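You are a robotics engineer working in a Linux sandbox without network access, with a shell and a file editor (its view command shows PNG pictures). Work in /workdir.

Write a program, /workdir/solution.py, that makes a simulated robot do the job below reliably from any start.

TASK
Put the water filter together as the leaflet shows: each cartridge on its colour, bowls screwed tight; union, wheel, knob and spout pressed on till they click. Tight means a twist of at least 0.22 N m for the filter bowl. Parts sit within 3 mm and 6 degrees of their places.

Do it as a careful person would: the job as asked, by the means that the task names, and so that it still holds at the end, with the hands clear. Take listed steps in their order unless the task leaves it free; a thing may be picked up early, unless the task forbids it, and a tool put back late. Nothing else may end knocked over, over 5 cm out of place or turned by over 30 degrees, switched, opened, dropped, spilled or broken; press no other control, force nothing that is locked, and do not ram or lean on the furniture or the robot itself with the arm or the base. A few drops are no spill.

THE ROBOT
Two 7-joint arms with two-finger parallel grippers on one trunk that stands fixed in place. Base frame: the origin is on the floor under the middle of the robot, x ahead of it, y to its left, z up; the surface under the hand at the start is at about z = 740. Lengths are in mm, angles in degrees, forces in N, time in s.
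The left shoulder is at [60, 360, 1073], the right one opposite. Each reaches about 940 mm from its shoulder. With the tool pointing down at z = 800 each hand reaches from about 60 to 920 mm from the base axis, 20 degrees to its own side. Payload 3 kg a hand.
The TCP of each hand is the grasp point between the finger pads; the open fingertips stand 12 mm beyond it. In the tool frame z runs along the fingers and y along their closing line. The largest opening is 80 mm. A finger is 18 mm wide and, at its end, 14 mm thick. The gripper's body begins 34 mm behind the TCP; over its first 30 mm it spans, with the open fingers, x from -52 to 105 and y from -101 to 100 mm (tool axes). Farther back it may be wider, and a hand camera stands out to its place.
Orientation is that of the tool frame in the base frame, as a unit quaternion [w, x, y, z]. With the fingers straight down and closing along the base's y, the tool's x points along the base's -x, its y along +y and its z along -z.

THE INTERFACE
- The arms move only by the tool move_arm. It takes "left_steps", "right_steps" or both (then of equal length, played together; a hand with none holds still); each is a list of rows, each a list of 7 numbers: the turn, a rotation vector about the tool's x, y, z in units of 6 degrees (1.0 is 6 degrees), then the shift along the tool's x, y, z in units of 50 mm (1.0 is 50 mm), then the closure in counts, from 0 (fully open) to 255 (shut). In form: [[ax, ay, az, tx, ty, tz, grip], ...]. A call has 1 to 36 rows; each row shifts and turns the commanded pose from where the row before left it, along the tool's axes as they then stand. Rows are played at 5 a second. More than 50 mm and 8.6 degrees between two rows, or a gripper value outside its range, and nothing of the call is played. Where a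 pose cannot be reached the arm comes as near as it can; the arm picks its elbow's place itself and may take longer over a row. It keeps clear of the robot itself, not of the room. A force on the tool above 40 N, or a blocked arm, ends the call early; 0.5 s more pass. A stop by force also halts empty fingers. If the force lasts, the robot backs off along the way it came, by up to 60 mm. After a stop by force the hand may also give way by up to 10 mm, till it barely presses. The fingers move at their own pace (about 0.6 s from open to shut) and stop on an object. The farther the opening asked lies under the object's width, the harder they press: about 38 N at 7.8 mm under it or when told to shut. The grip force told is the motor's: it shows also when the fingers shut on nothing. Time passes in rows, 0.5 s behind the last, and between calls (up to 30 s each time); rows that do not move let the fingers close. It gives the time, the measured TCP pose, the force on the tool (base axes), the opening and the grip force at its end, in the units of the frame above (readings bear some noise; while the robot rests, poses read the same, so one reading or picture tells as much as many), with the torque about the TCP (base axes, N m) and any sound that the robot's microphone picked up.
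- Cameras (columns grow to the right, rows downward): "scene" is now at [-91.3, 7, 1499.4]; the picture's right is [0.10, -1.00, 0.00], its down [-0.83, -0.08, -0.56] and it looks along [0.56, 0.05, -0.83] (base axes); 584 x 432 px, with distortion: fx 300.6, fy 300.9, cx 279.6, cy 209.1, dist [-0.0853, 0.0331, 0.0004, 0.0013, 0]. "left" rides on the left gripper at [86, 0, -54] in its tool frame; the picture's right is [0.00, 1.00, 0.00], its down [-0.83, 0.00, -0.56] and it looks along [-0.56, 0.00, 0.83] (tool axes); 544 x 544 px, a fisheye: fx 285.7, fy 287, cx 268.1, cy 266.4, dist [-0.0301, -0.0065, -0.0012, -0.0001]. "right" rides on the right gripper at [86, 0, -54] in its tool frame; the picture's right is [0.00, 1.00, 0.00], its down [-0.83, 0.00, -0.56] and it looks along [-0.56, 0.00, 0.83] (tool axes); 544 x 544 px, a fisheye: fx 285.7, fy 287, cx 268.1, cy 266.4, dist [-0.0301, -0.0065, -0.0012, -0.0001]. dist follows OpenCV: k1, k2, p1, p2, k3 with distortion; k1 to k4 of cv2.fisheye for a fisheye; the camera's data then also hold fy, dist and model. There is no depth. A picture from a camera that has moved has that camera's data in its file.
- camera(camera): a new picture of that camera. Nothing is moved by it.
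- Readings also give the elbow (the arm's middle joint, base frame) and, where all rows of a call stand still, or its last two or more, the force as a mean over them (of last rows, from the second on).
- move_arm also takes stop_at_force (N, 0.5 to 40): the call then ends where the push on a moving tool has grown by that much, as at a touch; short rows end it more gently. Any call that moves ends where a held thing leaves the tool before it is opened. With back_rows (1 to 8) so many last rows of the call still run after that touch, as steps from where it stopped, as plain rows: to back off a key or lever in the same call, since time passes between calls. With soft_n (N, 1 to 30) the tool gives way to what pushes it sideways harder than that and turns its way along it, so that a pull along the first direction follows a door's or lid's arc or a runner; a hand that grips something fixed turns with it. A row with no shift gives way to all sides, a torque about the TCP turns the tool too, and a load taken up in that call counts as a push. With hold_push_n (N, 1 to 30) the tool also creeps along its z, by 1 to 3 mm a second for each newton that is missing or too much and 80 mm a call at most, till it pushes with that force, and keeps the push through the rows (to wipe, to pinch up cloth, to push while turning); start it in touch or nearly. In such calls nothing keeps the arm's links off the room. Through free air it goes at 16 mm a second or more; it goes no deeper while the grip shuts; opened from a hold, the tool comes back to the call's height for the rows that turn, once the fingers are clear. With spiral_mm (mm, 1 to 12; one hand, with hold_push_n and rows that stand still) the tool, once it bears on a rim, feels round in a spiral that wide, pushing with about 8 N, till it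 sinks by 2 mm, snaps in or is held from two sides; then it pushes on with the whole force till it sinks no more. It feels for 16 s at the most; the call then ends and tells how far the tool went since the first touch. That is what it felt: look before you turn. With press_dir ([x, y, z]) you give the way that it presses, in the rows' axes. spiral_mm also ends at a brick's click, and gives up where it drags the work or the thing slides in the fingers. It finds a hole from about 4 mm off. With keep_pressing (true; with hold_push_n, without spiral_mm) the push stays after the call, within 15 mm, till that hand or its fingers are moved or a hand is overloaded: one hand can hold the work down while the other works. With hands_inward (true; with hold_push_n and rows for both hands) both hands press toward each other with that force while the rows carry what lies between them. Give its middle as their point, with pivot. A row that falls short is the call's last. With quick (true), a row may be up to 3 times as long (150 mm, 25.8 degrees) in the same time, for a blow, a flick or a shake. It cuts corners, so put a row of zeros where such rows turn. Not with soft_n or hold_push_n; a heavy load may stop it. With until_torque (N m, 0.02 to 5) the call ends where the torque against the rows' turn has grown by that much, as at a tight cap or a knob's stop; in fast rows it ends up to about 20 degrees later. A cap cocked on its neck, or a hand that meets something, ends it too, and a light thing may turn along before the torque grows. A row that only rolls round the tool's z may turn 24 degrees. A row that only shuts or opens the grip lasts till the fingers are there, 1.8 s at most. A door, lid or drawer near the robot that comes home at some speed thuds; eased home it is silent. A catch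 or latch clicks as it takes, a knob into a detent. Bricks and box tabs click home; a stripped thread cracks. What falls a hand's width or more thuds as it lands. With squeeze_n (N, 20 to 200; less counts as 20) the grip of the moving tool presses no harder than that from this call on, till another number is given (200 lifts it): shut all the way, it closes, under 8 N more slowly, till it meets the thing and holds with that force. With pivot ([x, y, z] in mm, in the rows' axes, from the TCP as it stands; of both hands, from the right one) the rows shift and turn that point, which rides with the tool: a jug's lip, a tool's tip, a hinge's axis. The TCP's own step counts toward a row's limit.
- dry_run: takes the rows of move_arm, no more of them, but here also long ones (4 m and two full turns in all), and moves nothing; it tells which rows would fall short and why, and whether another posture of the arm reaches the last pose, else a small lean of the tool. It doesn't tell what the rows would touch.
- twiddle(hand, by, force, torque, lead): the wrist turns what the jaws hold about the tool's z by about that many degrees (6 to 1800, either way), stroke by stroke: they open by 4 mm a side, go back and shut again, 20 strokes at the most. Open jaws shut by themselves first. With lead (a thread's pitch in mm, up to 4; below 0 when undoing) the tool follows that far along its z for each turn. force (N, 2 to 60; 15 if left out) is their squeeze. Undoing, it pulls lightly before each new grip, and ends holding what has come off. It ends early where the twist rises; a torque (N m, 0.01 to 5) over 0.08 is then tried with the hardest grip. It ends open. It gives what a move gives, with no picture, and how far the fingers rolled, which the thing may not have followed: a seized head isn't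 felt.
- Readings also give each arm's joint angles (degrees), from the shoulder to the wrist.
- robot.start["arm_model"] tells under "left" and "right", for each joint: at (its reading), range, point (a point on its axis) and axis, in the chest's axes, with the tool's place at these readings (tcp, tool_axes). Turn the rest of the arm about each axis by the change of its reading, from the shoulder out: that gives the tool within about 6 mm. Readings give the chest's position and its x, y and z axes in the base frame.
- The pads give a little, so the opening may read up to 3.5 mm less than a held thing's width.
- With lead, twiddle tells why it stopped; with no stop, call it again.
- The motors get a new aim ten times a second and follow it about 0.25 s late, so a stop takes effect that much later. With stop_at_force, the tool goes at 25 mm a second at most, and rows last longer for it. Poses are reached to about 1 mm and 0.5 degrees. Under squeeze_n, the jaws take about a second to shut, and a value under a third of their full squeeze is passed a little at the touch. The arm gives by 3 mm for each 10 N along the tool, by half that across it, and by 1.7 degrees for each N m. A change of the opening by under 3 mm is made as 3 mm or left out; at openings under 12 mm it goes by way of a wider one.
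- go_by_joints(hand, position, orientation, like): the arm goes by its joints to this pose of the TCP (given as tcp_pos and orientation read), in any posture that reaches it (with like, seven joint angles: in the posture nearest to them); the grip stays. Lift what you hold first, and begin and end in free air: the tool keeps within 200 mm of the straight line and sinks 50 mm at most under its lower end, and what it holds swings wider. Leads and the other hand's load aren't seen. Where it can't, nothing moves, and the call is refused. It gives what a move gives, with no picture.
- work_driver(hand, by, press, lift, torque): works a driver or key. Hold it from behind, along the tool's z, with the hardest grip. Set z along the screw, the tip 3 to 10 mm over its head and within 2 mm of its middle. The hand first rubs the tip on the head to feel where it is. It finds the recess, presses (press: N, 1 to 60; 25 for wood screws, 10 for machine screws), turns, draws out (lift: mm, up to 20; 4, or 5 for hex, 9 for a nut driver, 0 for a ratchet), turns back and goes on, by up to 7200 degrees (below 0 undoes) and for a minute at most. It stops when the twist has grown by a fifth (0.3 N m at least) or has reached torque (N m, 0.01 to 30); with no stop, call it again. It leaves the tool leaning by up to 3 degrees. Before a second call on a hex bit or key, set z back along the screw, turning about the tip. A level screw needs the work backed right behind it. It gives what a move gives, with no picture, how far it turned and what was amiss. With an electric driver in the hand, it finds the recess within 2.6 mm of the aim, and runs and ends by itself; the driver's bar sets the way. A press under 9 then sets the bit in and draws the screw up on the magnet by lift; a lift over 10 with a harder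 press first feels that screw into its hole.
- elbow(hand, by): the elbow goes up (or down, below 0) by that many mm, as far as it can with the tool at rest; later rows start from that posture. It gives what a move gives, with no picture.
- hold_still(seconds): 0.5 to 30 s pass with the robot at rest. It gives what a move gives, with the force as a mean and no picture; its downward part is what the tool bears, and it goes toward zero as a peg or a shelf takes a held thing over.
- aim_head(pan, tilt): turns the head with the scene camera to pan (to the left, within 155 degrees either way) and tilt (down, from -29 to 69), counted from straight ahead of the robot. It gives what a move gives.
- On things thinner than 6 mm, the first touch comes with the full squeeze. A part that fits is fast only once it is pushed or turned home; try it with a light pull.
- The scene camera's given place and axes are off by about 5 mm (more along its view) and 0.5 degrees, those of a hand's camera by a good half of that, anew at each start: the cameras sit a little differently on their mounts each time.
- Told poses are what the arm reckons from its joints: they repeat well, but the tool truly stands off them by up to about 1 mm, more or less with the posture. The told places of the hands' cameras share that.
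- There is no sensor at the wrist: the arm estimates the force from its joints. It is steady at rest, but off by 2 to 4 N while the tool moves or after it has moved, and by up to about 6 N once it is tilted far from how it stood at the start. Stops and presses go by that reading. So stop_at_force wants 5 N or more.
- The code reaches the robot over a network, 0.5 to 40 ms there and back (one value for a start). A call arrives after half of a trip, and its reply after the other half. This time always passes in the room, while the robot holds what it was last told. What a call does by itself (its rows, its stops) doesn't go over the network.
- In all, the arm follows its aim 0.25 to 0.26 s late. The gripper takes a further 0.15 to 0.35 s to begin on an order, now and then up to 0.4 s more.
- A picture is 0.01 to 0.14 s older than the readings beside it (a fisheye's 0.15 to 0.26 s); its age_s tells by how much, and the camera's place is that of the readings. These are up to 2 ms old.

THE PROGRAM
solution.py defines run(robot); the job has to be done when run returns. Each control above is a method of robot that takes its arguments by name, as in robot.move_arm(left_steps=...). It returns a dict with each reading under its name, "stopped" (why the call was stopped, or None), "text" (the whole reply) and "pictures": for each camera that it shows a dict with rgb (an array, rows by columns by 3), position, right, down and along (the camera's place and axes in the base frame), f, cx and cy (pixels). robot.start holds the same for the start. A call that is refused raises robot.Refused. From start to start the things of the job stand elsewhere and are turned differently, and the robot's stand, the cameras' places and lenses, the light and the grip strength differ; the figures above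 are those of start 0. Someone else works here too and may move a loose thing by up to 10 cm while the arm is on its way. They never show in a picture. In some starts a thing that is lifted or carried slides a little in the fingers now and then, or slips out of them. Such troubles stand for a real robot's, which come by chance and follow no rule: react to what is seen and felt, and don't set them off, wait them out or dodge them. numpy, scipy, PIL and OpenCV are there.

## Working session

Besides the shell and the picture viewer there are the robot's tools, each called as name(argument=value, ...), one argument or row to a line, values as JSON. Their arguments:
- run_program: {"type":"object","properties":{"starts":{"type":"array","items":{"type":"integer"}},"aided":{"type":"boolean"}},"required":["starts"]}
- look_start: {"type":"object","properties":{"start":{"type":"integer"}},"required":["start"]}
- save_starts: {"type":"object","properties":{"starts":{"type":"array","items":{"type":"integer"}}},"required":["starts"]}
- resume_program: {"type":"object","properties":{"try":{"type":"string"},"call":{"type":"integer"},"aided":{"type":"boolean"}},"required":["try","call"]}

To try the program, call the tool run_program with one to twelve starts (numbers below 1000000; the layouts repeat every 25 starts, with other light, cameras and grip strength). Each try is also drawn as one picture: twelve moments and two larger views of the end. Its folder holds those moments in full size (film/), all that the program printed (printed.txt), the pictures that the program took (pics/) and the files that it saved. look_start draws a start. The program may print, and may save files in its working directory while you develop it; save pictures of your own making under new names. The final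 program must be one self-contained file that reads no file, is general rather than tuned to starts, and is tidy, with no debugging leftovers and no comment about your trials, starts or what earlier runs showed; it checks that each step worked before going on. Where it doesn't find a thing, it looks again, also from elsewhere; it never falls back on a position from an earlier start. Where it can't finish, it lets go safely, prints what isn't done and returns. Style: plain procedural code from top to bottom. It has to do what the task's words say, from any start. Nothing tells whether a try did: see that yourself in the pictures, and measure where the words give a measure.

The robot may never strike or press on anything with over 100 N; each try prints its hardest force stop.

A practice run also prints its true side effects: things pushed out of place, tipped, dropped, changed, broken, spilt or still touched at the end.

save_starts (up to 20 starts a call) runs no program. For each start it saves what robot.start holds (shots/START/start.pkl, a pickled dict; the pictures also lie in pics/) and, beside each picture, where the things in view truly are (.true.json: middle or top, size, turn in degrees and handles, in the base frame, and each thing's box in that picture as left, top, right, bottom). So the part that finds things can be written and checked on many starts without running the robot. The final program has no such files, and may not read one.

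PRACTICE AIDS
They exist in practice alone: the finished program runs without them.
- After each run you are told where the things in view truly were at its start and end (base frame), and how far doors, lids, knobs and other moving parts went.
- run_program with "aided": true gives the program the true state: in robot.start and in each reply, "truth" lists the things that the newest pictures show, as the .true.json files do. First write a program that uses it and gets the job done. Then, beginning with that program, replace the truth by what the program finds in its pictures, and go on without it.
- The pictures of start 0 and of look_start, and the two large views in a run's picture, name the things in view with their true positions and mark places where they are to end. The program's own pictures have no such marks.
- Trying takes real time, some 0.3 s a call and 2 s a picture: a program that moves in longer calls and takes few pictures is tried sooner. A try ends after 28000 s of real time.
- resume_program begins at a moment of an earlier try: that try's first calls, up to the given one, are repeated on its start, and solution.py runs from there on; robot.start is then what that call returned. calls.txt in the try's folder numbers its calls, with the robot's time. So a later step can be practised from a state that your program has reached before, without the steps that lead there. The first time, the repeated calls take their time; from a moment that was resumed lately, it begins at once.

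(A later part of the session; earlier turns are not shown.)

View /tmp/m.png

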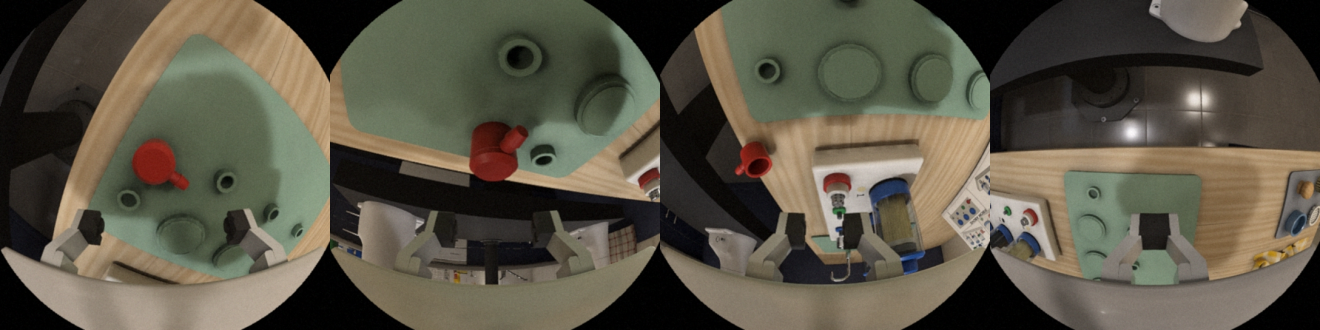

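```bash
cd /workdir; for s in 56 58; do echo "--- $s"; grep -n -E "^(==|surveyed|SPOIL)|  !|nudge|blocked|harder" runs/041_start$s/log.txt | grep -v -E "twiddle|snap" | cut -c1-135 | sed 's/; the commanded.*//' | awk '/==/{h=$0; next} {if(h!=""){print h; h=""} print}'; done; sed -n 28,33p runs/041_start60/log.txt | cut -c1-330
```

```text
--- 56
1:== seal 1 call None
15:surveyed call 84 149.9 218
32:== seal 2 call 112
38:SPOIL dropped at [522.7 188.2 830.1]
51:surveyed call 183 357.2 455
68:   ! short left [  2.1   2.1 -12.9] [0.4 0.6 0. ] [570.2 -24.6 827.2] [11.4, 39.8, 26.8, 106.8, -26.1, 38.8, -90.9] 1] left joints a
71:== seal 3 call 213
87:   ! short left [ -2.4   2.9 -15.5] [-0.1 -0.3 -0.1] [ 581.5 -115.7  827. ] [33.0, 47.1, 11.5, 88.4, -11.4, 45.8, 9.9] 1370.9] left 
250:== bowl 3 call 460
253:   ! short left [-36.6  -3.   31. ] [ 1.8 16.5 29.5] [ 317.3 -425.1  898.2] [48.2, 65.4, 49.3, 53.5, -59.3, 69.0, -66.6]  1384.0] l
254:   ! unwind left [-91.1, -32.2, 34.1, 135.9, 18.3, 72.7, -57.0]
255:   ! short left [-90.5  37.8  24.8] [0.1 1.6 9.2] [ 317.3 -425.1  898.2] [52.8, 54.4, 32.0, 62.0, -57.4, 66.3, -82.8] ] left joints
257:   ! short left [-75.3  18.3  60.5] [-0.2  0.4  4.9] [ 343.3 -407.5  862.6] [45.0, 62.0, 50.8, 60.7, -74.8, 73.9, -79.9]  1384.0] l
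261:   ! short left [ 11.5 -34.1  29.9] [-12.  -12.  -46.4] [ 317.5 -425.3  898.2] [46.5, 67.8, 54.9, 53.2, -64.9, 71.0, 38.0]  1384.0]
262:   ! unwind left [-151.4, 62.2, 124.3, 132.2, -47.4, 93.2, 0.9]
263:   ! short left [ 71.4 -53.    0.7] [-0.  -1.4  0.5] [ 317.5 -425.3  898.2] [57.9, 53.6, 21.6, 63.8, -50.4, 61.0, 88.2] ] left join
265:   ! short left [ 48.  -22.   34.8] [ 0.  -0.5  0.3] [ 342.6 -408.1  850. ] [43.2, 70.4, 59.3, 59.8, -86.4, 76.2, 95.3]  1384.2] le
267:   ! short left [-14.4   0.  -26.3] [0. 0. 0.] [ 369.9 -388.3  933.4] [43.2, 70.4, 59.3, 59.8, -86.4, 76.2, 95.3]  1384.0] left joi
268:   ! short left [-32.5  13.1 -30.9] [ -5.4  43.1 -67.1] [ 384.8 -376.4  946.1] [43.2, 70.4, 59.3, 59.8, -86.4, 76.2, 95.3]  1384.0]
269:   ! short left [-2.623e+02  6.848e+02  4.000e-01] [-1.1 14.4 -7.7] [ 664.7  271.7 1026.3] [43.2, 70.4, 59.3, 59.8, -86.4, 76.2, 95
270:   ! unwind left [43.2, 70.4, 59.3, 59.8, -86.4, 76.2, 95.3]
273:   ! short left [-54.  -21.7  84.4] [ 1.6 17.8 31.8] [ 296.5 -423.3  841.7] [42.8, 72.1, 66.2, 54.6, -74.6, 75.2, -61.0]  1384.1] l
274:   ! unwind left [-152.2, 60.9, 124.5, 132.2, -46.4, 92.4, 0.3]
275:   ! short left [-133.1   39.1   66.5] [-0.2  1.7 10.9] [ 296.5 -423.3  841.7] [52.4, 50.9, 29.8, 67.5, -55.1, 64.1, -80.0] t joint
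277:   ! short left [-84.7  19.5  58.6] [0.  1.  6.3] [ 329.5 -401.3  860.7] [41.6, 60.3, 52.9, 66.1, -75.2, 73.4, -76.0]  1384.1] left
287:surveyed call 572 1471.1 1682
290:   ! short left [-34.8  -1.3  27.4] [ 1.5 15.1 27.1] [ 317.5 -425.   898.8] [50.1, 64.9, 46.2, 52.7, -57.9, 69.1, -68.8] 8, 1384.1]
291:   ! unwind left [-84.9, -30.3, 29.2, 136.0, 15.1, 71.4, -54.1]
292:   ! short left [-85.2  38.3  24.8] [-0.1  1.2  8.5] [ 317.5 -425.   898.8] [54.6, 53.6, 29.1, 62.6, -55.4, 65.5, -83.4] ] left joi
294:   ! short left [-70.5  17.9  59.7] [-0.   0.7  4.4] [ 340.5 -408.5  859.4] [43.5, 64.9, 56.2, 60.5, -80.1, 76.2, -79.8]  1384.1] l
298:   ! short left [ 29.2 -49.5  83.5] [-12.7 -12.2 -49.2] [ 296.5 -422.9  841.6] [45.7, 66.8, 55.4, 55.8, -64.6, 70.7, 36.5]  1384.1]
299:   ! unwind left [-152.2, 60.3, 123.8, 132.1, -46.2, 91.5, -0.5]
300:   ! short left [109.9 -61.7  46.9] [-0.1 -1.4  0.6] [ 296.5 -422.9  841.6] [55.1, 50.8, 24.9, 69.3, -53.3, 60.3, 90.9] joints allo
302:   ! short left [ 57.4 -27.4  37.6] [-0.2 -0.5  0.3] [ 327.  -402.1  849.8] [41.5, 65.8, 56.6, 66.0, -83.0, 74.3, 97.7]  1384.1] le
304:   ! short left [-14.5   0.  -26.3] [0. 0. 0.] [ 361.5 -377.   940.3] [41.5, 65.8, 56.6, 66.0, -83.0, 74.3, 97.7]  1384.1] left joi
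305:   ! short left [-38.    3.6 -21. ] [ -5.7  43.1 -67. ] [ 384.9 -375.6  947. ] [41.5, 65.8, 56.6, 66.0, -83.0, 74.3, 97.7]  1384.1]
306:   ! short left [-263.1  688.2   -2.2] [-1.3 14.8 -7.8] [ 655.3  287.1 1033.5] [41.5, 65.8, 56.6, 66.0, -83.0, 74.3, 97.7]  1384.1]
307:   ! unwind left [41.5, 65.8, 56.6, 66.0, -83.0, 74.3, 97.7]
310:   ! short left [ 13.6 -29.6  27.4] [ -9.8 -10.9 -41. ] [ 317.5 -425.2  898.8] [43.2, 77.4, 74.8, 51.9, -87.1, 80.3, 46.3] 1] left 
311:   ! unwind left [-136.9, 81.2, 125.2, 129.7, -59.2, 110.0, 11.3]
312:   ! short left [ 66.  -50.7  -0.4] [ 0.  -1.   0.3] [ 317.5 -425.2  898.8] [58.4, 53.9, 21.6, 63.6, -51.1, 61.1, 88.7] ] left join
314:   ! short left [ 44.2 -19.6  33.7] [ 0.1 -0.7  0.3] [ 339.7 -409.4  847.1] [45.9, 68.6, 53.7, 59.0, -81.7, 73.8, 95.2]  1384.1] le
316:   ! short left [-14.5  -0.  -26.3] [0. 0. 0.] [ 364.  -391.9  927.9] [45.9, 68.6, 53.7, 59.0, -81.7, 73.8, 95.2]  1384.1] left joi
317:   ! short left [-303.4  655.8  -48.6] [-0.9 13.7 -7.4] [ 669.   237.4 1085.9] [45.9, 68.6, 53.7, 59.0, -81.7, 73.8, 95.2]  1384.1]
318:   ! short left [-303.4  655.8  -48.6] [-0.9 13.7 -7.4] [ 669.   237.4 1085.9] [45.9, 68.6, 53.7, 59.0, -81.7, 73.8, 95.2]  1384.1]
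319:   ! unwind left [45.9, 68.6, 53.7, 59.0, -81.7, 73.8, 95.2]
320:   ! go_by_joints None stopped (left hand): the force on the tool passed its limit at 50 N (the readings are from after the stop); 
330:surveyed call 689 1816.4 2067
339:surveyed call 744 1934.2 2229
348:surveyed call 799 2051.9 2425
357:surveyed call 854 2170.0 2626
386:== strainer call 898
415:   ! move_arm None stopped in row 5 (left hand): it sank and bears again, or is held from two sides
467:== knob call 1015
489:   ! move_arm None stopped in row 5 (right hand): it sank and bears again, or is held from two sides
--- 58
1:== seal 1 call None
15:surveyed call 80 143.3 240
21:SPOIL dropped at [426.2 110.4 829.1]
35:surveyed call 151 293.7 440
53:== seal 2 call 183
73:   ! move_arm None stopped in row 5 (left hand): it sank and bears again, or is held from two sides
88:surveyed call 263 526.8 760
111:   ! short right [ -1.6  -7.7 -16. ] [ 1.8 -0.7  0.1] [386.6 107.8 846.5] [37.6, 26.3, 17.3, 123.2, -13.1, 33.4, -44.3]  right join
116:   ! move_arm None stopped in row 4 (right hand): the force on the tool passed its limit at 48 N (the readings are from after the s
123:== seal 3 call 316
137:surveyed call 371 744.6 1065
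247:== disc 3 call 529
258:surveyed call 589 1252.3 1623
269:surveyed call 649 1384.8 1807
280:surveyed call 711 1515.6 2007
291:surveyed call 774 1646.9 2194
302:surveyed call 838 1778.7 2406
304: nudge inf None
314:surveyed call 901 1917.3 2623
486:== union call 1164
492:   ! short left [ 39.2 -57.3   2.8] [-5.1 -0.8 39.2] [417.6 199.3 957.3] [86.0, -5.9, -65.0, 138.1, 164.2, -32.7, -104.5] ool's z o
493:   ! short left [-227.3  328.1 -199.3] [-7.3 11.5 31.4] [ 320.  680. 1130.] [84.8, -7.4, -64.8, 138.5, 162.0, -32.7, -104.9] tool's
494:   ! unwind left [84.8, -7.4, -64.8, 138.5, 162.0, -32.7, -104.9]
495:   ! go_by_joints None fell short: it found no way there; nothing moved
496:   ! short left [ 238.3 -201.7   76.3] [-15.3  21.4 151.2] [353.6 -36.  868.4] [89.2, -4.8, -68.0, 137.2, 164.2, -32.6, -111.8] z o
499:   ! short left [  90.8 -105.4   -2.7] [-6.7 10.4 68.3] [384.5 120.5 951.9] [96.2, -3.8, -73.5, 136.9, 164.9, -32.4, -115.8] out th
500: blocked 140.6 fell short
506:   ! short left [  80.8 -112.6   -1.5] [-7.  10.4 67.5] [382.5 113.  952.8] [96.8, -4.1, -72.8, 136.9, 164.9, -32.7, -119.5] e tool
507: blocked 141.2 fell short
513:   ! short left [  68.5 -114.    -0.5] [-5.2  9.9 65.2] [380.6 109.4 954. ] [92.3, -3.9, -66.7, 137.0, 164.9, -32.7, -122.7] out th
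514: blocked 144.3 fell short
520:   ! short left [  57.8 -120.4    0.4] [-4.3 10.3 65.1] [378.7 100.3 955.6] [89.0, -4.1, -61.9, 137.2, 164.6, -32.6, -125.7] out th
521: blocked 145.4 fell short
527:   ! short left [ -77.3  427.3 -197.3] [-5.1 13.5  5.5] [ 320.  680. 1130.] [80.3, -5.3, -54.8, 137.4, 164.2, -32.8, -127.0]  tool'
528:   ! unwind left [80.3, -5.3, -54.8, 137.4, 164.2, -32.8, -127.0]
529:   ! go_by_joints None fell short: it found no way there; nothing moved
534:   ! short left [ -99.2 -199.2 -242.9] [-20.  -13.6 132.1] [ 320.  680. 1130.] [49.6, -28.4, -63.3, 151.8, 163.8, -32.9, -36.3]  of
535:   ! unwind left [49.6, -28.4, -63.3, 151.8, 163.8, -32.9, -36.3]
541:surveyed call 1264 2983.3 4098
548:surveyed call 1326 3120.5 4294
615:== spout call 1417
621:   ! move_arm thud None
622:SPOIL dropped at [521.8  74.1 829.4]
625:surveyed call 1488 3497.0 4829
 insert [ 0.1  0.7 17.2] [1.1, -1.0, 1.3] 0
 work [ 0.4 -0.8  1.7] [-2.1, 1.5, 15.7]
 work [ 0.8 -0.7 -1. ] [-5.6, 4.8, 27.4]
   ! short left [  1.7   1.3 -12. ] [ 0.2  0.4 -0.1] [471.5 -71.3 827.1] [18.0, 34.7, 28.0, 116.0, -26.9, 35.7, -126.4]  1380.9] left joints allow a turn about the tool's z of: [100.0, -300.0] chest position: [0.0, 0.1, 1073.1] chest axes: [[1.0, 0.0, 0.0], [0.0, 1.0, 0.0], [0.0, 0.0, 1.0]] head pan, tilt: [-0.7, 50.8]
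  base [-0.2  0.2  0. ] 0.1 [0.68, 0.68, 0.68]
 seen [ 0.1 -0.4 -0. ] r0.67 d1.3 t1/0 1.3
```

```bash
cd /workdir; ls; wc -l src/*.py solution.py
```

```text
all_true.txt
build.py
dev
mode.txt
pics
runs
shots
solution.py
spoil.txt
src
start0
tools_list.py
    38 src/05_debug.py
    80 src/10_geometry.py
   129 src/20_shapes.py
   111 src/30_kit.py
   175 src/40_camera.py
   347 src/45_find.py
   143 src/50_arm.py
   122 src/55_room.py
   157 src/60_look.py
   235 src/70_plan.py
   207 src/80_handle.py
   227 src/85_fit.py
    74 src/90_job.py
  2055 solution.py
  4100 total
Added (before run 036): watch_load/side_view stereo, floors, ON_BASE search, nudge, TIGHT_GAP; stop.txt now holds a step name to stop at. Planned: two-hand handover for upside-down parts / lying spout.
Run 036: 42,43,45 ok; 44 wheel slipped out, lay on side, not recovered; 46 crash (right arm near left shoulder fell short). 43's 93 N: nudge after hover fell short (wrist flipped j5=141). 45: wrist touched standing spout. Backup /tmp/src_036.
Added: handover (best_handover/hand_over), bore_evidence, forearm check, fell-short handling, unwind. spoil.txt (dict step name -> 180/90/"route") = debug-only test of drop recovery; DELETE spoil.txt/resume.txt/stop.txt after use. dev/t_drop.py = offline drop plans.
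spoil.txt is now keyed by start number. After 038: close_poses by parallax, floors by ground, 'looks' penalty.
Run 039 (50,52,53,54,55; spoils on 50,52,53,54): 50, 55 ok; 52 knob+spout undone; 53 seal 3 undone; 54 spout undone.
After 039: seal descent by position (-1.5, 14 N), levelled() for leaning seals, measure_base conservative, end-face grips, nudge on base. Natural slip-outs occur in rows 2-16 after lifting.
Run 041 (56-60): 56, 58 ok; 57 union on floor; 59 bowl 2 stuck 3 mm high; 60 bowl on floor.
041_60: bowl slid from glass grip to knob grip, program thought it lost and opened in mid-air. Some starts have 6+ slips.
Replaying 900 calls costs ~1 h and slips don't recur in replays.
```

```bash
cd /workdir; cat src/90_job.py src/85_fit.py
```

```text
# ---------------------------------------------------------------------------
# The job.
# ---------------------------------------------------------------------------

TRIES = 16


def advance(cell, step):
    """Makes one move toward a step; tells whether the step is done. What surprises it calls for a new survey."""
    if cell["unsure"] and not survey(cell):
        return False
    cell["unsure"], seat = False, seat_of(cell, step)
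    parts = [thing for thing in cell["things"] if thing["kind"] == step["kind"] and "seat" not in thing]
    if not parts:
        cell["unsure"] = True
        return False
    thing = min(parts, key=lambda part: np.linalg.norm(middle_of(part) - seat[:3, 3]))
    move = plan_move(cell, [thing] if "fast" in thing else parts, seat)
    thing = move.get("thing", thing)
    hand = thing["seen by"] = move.get("hand", "left" if middle_of(thing)[1] > 0 else "right")
    thing["looks"] = thing.get("looks", 0) + 1
    views = inspect(cell, hand, thing) if thing.get("misses", 0) < 3 else []
    if not views:
        cell["refuted"].append(thing)
        cell["unsure"] = True
        return False
    if thing.pop("fast", False):
        measure_base(cell, views, thing)
        if sits(cell, step, thing, 4):
            cell["things"] = [other for other in cell["things"] if other is not thing]
            return True
    move = plan_move(cell, [thing], seat)
    move = spoil_plan(cell, step, thing, hand, move)  #DEBUG
    if np.isfinite(move["cost"]): note(step["name"], move["hand"], "cost", move["cost"], "lean", angle_between(move["grip"][:3, 2], -Z), "handover" if "meeting" in move else "seat" if move["seats"] else move["to"][:3, 3], "t", cell["reading"]["time_s"], round(time.time() - DEBUG["t0"]))  #DEBUG
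    if not np.isfinite(move["cost"]) and not nudge(cell, thing):
        cell["refuted"].append(thing)
        cell["unsure"] = True
    if move.get("hand") != hand or not pick_up(cell, move, views):
        return False
    spoil_carry(cell, step, hand, move)  #DEBUG
    if "meeting" in move and hand_over(cell, move):
        hand, move["from"] = OTHER[hand], pose_of([*middle_of(thing)[:2], skin_of(thing)[:, 2].min()], move["to"][:3, :3])
    elif "meeting" in move:
        move.update(seats=False, to=move["from"])
    if move["seats"] and fit(cell, hand, step, inverse(seat) @ move["to"]):
        return True
    if holds(cell, hand):
        cell["unsure"] |= move["seats"]
        cell["missed"] += [(hand, move["to"] @ inverse(cell["held"][hand]["grasp"]))] * move["seats"]
        put_down(cell, hand, [move["from"]] if move["seats"] else [move["to"], move["from"]])
    cell["unsure"] |= cell["held"][hand] is not None
    cell["held"][hand] = None
    return False


def run(robot):
    if "arm_model" not in robot.start: robot.start["arm_model"] = pickle.load(open("/workdir/shots/1/start.pkl", "rb"))["arm_model"]  #DEBUG
    cell = {"robot": robot, "reading": dict(robot.start), "arms": arm_models(robot.start), "opening": dict.fromkeys(SIDE, 80),
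            "held": dict.fromkeys(SIDE), "mounts": dict.fromkeys(SIDE, UNCALIBRATED), "base": {"seat": np.eye(4)}, "fitted": [],
            "things": [], "refuted": [], "missed": [], "surveys": 0, "unsure": True, "clicks": 0}
    restore(cell); DEBUG["cell"] = cell; DEBUG["truth0"] = list(robot.start.get("truth", []))  #DEBUG
    for step in STEPS:
        if [s["name"] for s in STEPS].index(step["name"]) < len(cell["fitted"]): continue  #DEBUG
        if os.path.exists("/workdir/stop.txt") and step["name"] == open("/workdir/stop.txt").read().strip(): keep(cell); return  #DEBUG
        note("==", step["name"], "call", DEBUG.get("calls")); keep(cell)  #DEBUG
        if not any(advance(cell, step) for _ in range(TRIES)):
            break
        cell["fitted"].append({"kind": step["kind"], "seat": step["seat"], "pose": seat_of(cell, step)})
        cell["things"].append(cell["fitted"][-1])
    for hand in SIDE:
        park(cell, hand)
    undone = [step["name"] for step in STEPS[len(cell["fitted"]):]]
    print("Not done: " + ", ".join(undone) if undone else "The filter is assembled.")
    note("END", undone, cell["reading"]["time_s"], round(time.time() - DEBUG["t0"]))  #DEBUG
# ---------------------------------------------------------------------------
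# Fitting a part to the base.
# ---------------------------------------------------------------------------

CLICKING = ("union", "wheel", "knob", "spout")
TIGHT = 0.3


def seat_of(cell, step):
    return cell["base"]["pose"] @ step["seat"]


def measure_base(cell, views, part):
    """Corrects the base's pose by pictures, in which a part hides some of it; tells whether they show it there."""
    before, doubt, others = cell["base"]["pose"], freedoms((1, 1, 0.5), (0, 0, 0.4)), bodies([*cell["things"][1:], part])
    fits = [refine_pose(SHAPES["base"], before, views, doubt, others)]
    fits += [fit_pose(SHAPES["base"], before, views, scale * doubt, others) for scale in (1, 3)]
    pose, matched = max(fits, key=lambda fit: fit[1] - 0.025 * np.linalg.norm((fit[0] - before)[:2] @ [[70, -70], [0, 0], [0, 0], [1, 1]], axis=0).max())
    note("  base", (pose - cell["base"]["pose"])[:3, 3], round(wrap(heading(pose[:3, 0]) - heading(cell["base"]["pose"][:3, 0])), 2), [round(float(f[1]), 2) for f in fits])  #DEBUG
    if matched > DOUBTFUL:
        place_base(cell, pose)
    return matched > DOUBTFUL


def measure_seat(cell, step, views):
    """Where a part has to go: a disc follows the top of its cartridge, which has some play."""
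    seat = seat_of(cell, step)
    if step["kind"] == "disc":
        host = min(cell["fitted"][3:6], key=lambda thing: np.linalg.norm(middle_of(thing) - seat[:3, 3]))
        others = bodies(other for other in cell["things"] if other is not host)
        pose, matched = fit_pose(SHAPES[host["kind"]], host["pose"], views, freedoms((0.7, 0.7, 0), (0.5, 0.5, 0)), others)
        offset = (apply(pose, [0, 0, 85]) - seat[:3, 3]) * [1, 1, 0]
        note("  host", offset, round(matched, 2))  #DEBUG
        if matched > DOUBTFUL and np.linalg.norm(offset) < 4:
            seat = shifted(seat, offset)
    return seat


def height_over(cell, hand, seat):
    return load_pose(cell, hand)[2, 3] - seat[2, 3]


def downward(cell, hand):
    return (tool_of(cell, hand)[:3, :3].T @ -Z).tolist()


def insert(cell, hand, step, spin):
    """Brings the load over its seat and lowers it in, feeling round for it where it misses; gives the seat or None."""
    kind, (entry, release) = step["kind"], ENTRIES[step["kind"]]
    above = carry_over(cell, hand, seat_of(cell, step) @ spin)
    if above is None or not measure_base(cell, [above], load_of(cell, hand)):
        return None
    watched = watch_load(cell, hand, shifted(seat_of(cell, step) @ spin, Z * (entry + 7)))
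    for attempt in range(4):
        seat = measure_seat(cell, step, [above]) @ spin
        goal = seat @ inverse(cell["held"][hand]["grasp"])
        over = shifted(goal, Z * max(entry + 7, tool_of(cell, hand)[2, 3] - goal[2, 3] - 10))
        path = line(tool_of(cell, hand), over, 5) + line(over, shifted(goal, Z * (entry + 7)), 5)
        blocked = follow(cell, hand, in_reach(cell, hand, path), rest=4, stop_at_force=8)
        if blocked:
            note(" blocked", height_over(cell, hand, seat), blocked[:70])  #DEBUG
            back_off(cell, hand, 12, rest=4)
        views = [take_view(cell, hand)]
        if not (holds(cell, hand) and measure_base(cell, views, load_of(cell, hand))):
            return None
        views += [side_view(cell, hand)] if watched else []
        measure_load(cell, hand, views)
        snap(views, [{"kind": kind, "pose": load_pose(cell, hand)}, cell["base"]], "hover")  #DEBUG
        if blocked:
            continue
        seat = measure_seat(cell, step, views) @ spin
        goal = seat @ inverse(cell["held"][hand]["grasp"])
        over = shifted(goal, Z * (entry + 4))
        path = line(tool_of(cell, hand), over, 2) + line(over, shifted(goal, Z * (15 if kind == "seal" else -4)), 1.5 if kind == "seal" else 2)
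        cell["clicks"] = 0
        follow(cell, hand, path, stop_at_force=5 if kind == "seal" else 8)
        note(" insert", load_pose(cell, hand)[:3, 3] - seat[:3, 3], cell["reading"][hand + "_wrist_force"], cell["clicks"])  #DEBUG
        if release < height_over(cell, hand, seat) < entry - 3:
            feel_to(cell, hand, shifted(goal, -8 * Z), 18)
            note(" harder", load_pose(cell, hand)[:3, 3] - seat[:3, 3])  #DEBUG
        elif release < height_over(cell, hand, seat) and attempt > 0:
            follow(cell, hand, [tool_of(cell, hand)], rest=4, hold_push_n=10, spiral_mm=4, press_dir=downward(cell, hand))
            note(" spiral", load_pose(cell, hand)[:3, 3] - seat[:3, 3], cell["reading"]["stopped"])  #DEBUG
        if not holds(cell, hand):
            return None
        if height_over(cell, hand, seat) <= release:
            return seat
        back_off(cell, hand, max(4, entry + 7 - height_over(cell, hand, seat)))
    return None


def pressing_pose(cell, hand, kind, pose, along=None):
    """The tool pose in which the fingertips bear on a part, if need be with their closing line along a direction."""
    grips, widths, leans, _ = grips_of(PRESSES[kind])
    tools = pose @ grips
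    costs = (leans[:, None] / 10) ** 2 + np.abs(tools[..., :3, :3] - tool_of(cell, hand)[:3, :3]).max((2, 3))
    if along is not None:
        costs += 12 * (1 - (tools[..., :3, 1] @ unit(along)) ** 2)
    costs = tool_costs(cell, tools, costs, widths, relief_of(cell), 0)[hand]
    return tools.reshape(-1, 4, 4)[costs.argmin()] if np.isfinite(costs.min()) else None


def press(cell, hand, kind, seat, force):
    """Presses a part home with the tips of the shut fingers; gives how far above its seat they left it."""
    tool = pressing_pose(cell, hand, kind, seat)
    if tool is None:
        return np.inf
    set_jaws(cell, hand, 0)
    if hover(cell, hand, tool, ENTRIES[kind][1] + 6):
        feel_to(cell, hand, shifted(tool, -12 * Z), force, 1.5)
    height = tool_of(cell, hand)[2, 3] - tool[2, 3]
    note(" press", tool_of(cell, hand)[:3, 3] - tool[:3, 3], cell["reading"][hand + "_wrist_force"], cell["clicks"])  #DEBUG
    back_off(cell, hand, 35)
    return height


def work_seal_down(cell, hand, seat, along):
    """Pushes a seal down its neck with a fingertip on either side, circling a little; gives how high it is left."""
    tool = pressing_pose(cell, hand, "seal", seat, along)
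    if tool is None:
        return np.inf
    set_jaws(cell, hand, PRESSES["seal"][0][1])
    hover(cell, hand, tool, 21)
    for push in (20, 27, 28):
        middle = shifted(tool, Z * (tool_of(cell, hand)[2, 3] - tool[2, 3]))
        circle = [shifted(middle, turn(Z * angle) @ [1.2, 0, 0]) for angle in range(0, 720, 60)]
        follow(cell, hand, [*circle, middle], hold_push_n=push)
        height = tool_of(cell, hand)[2, 3] - tool[2, 3]
        note(" work", tool_of(cell, hand)[:3, 3] - tool[:3, 3], cell["reading"][hand + "_wrist_force"])  #DEBUG
        if height < 1:
            break
    back_off(cell, hand, 35)
    return height


def look_at_fit(cell, hand, step, heights=(0,), scale=0.4):
    """The part as a picture from above shows it, looked for at these heights over its seat."""
    set_jaws(cell, hand, max(cell["opening"][hand], 60))
    view = view_from(cell, hand, tool_of(cell, hand))
    measure_base(cell, [view], {"kind": step["kind"], "pose": seat_of(cell, step)})
    guesses = [{"kind": step["kind"], "pose": shifted(seat_of(cell, step), Z * height)} for height in heights]
    found = max((settle(guess, [view], cell["things"], scale) for guess in guesses), key=lambda thing: thing["rating"])
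    note(" seen", (found["pose"] - seat_of(cell, step))[:3, 3], check(cell, found), misfit_of(cell, step, found)[1])  #DEBUG
    snap([view], [found], "fit")  #DEBUG
    return found


def misfit_of(cell, step, thing):
    """How far a thing is from a step's seat, in mm and in degrees."""
    seat, pose = seat_of(cell, step), thing["pose"]
    angle = np.linalg.norm(turn_vector(pose[:3, :3] @ seat[:3, :3].T)) if step["kind"] in KEYED else tilt_of(pose)
    return np.linalg.norm(middle_of(thing) - apply(seat, SHAPES[step["kind"]]["middle"])), angle


def sits(cell, step, thing, slack=2.9):
    distance, angle = misfit_of(cell, step, thing)
    return thing["rating"] > DOUBTFUL and distance < slack and angle < 5


def centre_seal(cell, hand, seat, offset):
    """Nudges a seal that rides on its neck's rim to the middle, with a finger on either side."""
    tool = pressing_pose(cell, hand, "seal", seat, offset)
    if tool is not None:
        set_jaws(cell, hand, 70)
        if hover(cell, hand, tool, 12):
            set_jaws(cell, hand, 57.5)
            set_jaws(cell, hand, 64)
        back_off(cell, hand)


def home_seal(cell, hand, step):
    """Works a seal down to the foot of its neck; gives it as last seen, and whether the fingertips felt it home."""
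    along = None
    for _ in range(4):
        home = work_seal_down(cell, hand, seat_of(cell, step), along) < 2
        found = look_at_fit(cell, hand, step, (0, 5, 10, 16), 0.6)
        if found["rating"] < DOUBTFUL or (home and sits(cell, step, found)):
            break
        offset = (found["pose"] - seat_of(cell, step))[:3, 3]
        along = (found["pose"][:3, 2] if tilt_of(found["pose"]) > 3 else offset) * [1, 1, 0]
        if offset[2] > 8:
            centre_seal(cell, hand, seat_of(cell, step), along)
    return found, home


def screw_tight(cell, hand, seat):
    """Turns the bowl till its twist has twice risen to the torque asked for; a bowl that binds early is undone again."""
    park(cell, OTHER[hand])
    stops = 0
    for _ in range(5):
        reply = command(cell, "twiddle", hand=hand, by=90 if stops else 900, force=30, torque=TIGHT, lead=3)
        note(" twiddle", height_over(cell, hand, seat), reply.get("fingers rolled"), reply.get("strokes"), reply.get(hand + "_wrist_torque"))  #DEBUG
        stops += "rose to the torque" in str(reply["stopped"])
        if stops == 2:
            break
    if stops == 2 and height_over(cell, hand, seat) > 2.5:
        command(cell, "twiddle", hand=hand, by=-720, force=40, torque=2 * TIGHT, lead=-3)
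        return False
    return stops == 2


def fit(cell, hand, step, spin):
    """Fits the load; tells whether it is home and fast. The hand keeps a part that didn't go in."""
    kind = step["kind"]
    seat = insert(cell, hand, step, spin)
    if seat is None:
        return False
    if kind in CLICKING and not cell["clicks"]:
        feel_to(cell, hand, shifted(tool_of(cell, hand), -Z * (28 if kind == "spout" else 16)), 27, 1.5)
        note(" push", load_pose(cell, hand)[:3, 3] - seat[:3, 3], cell["reading"][hand + "_wrist_force"], cell["clicks"])  #DEBUG
    fast = screw_tight(cell, hand, seat) if kind == "bowl" else True
    let_go(cell, hand, GAP if kind == "bowl" else 7)
    if kind == "strainer":
        height = press(cell, hand, kind, seat_of(cell, step), 10)
        fast = abs(height) < 3
        if height < -3:
            cell["unsure"] = True
            return False
    for _ in range(2):
        if kind in CLICKING and kind in PRESSES and not cell["clicks"]:
            press(cell, hand, kind, seat_of(cell, step), 32)
    found, fast = home_seal(cell, hand, step) if kind == "seal" else (look_at_fit(cell, hand, step), fast)
    found["fast"] = fast and (cell["clicks"] > 0 or kind not in CLICKING)
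    if found["fast"] and sits(cell, step, found):
        return True
    cell["things"].append(found)
    return False
```

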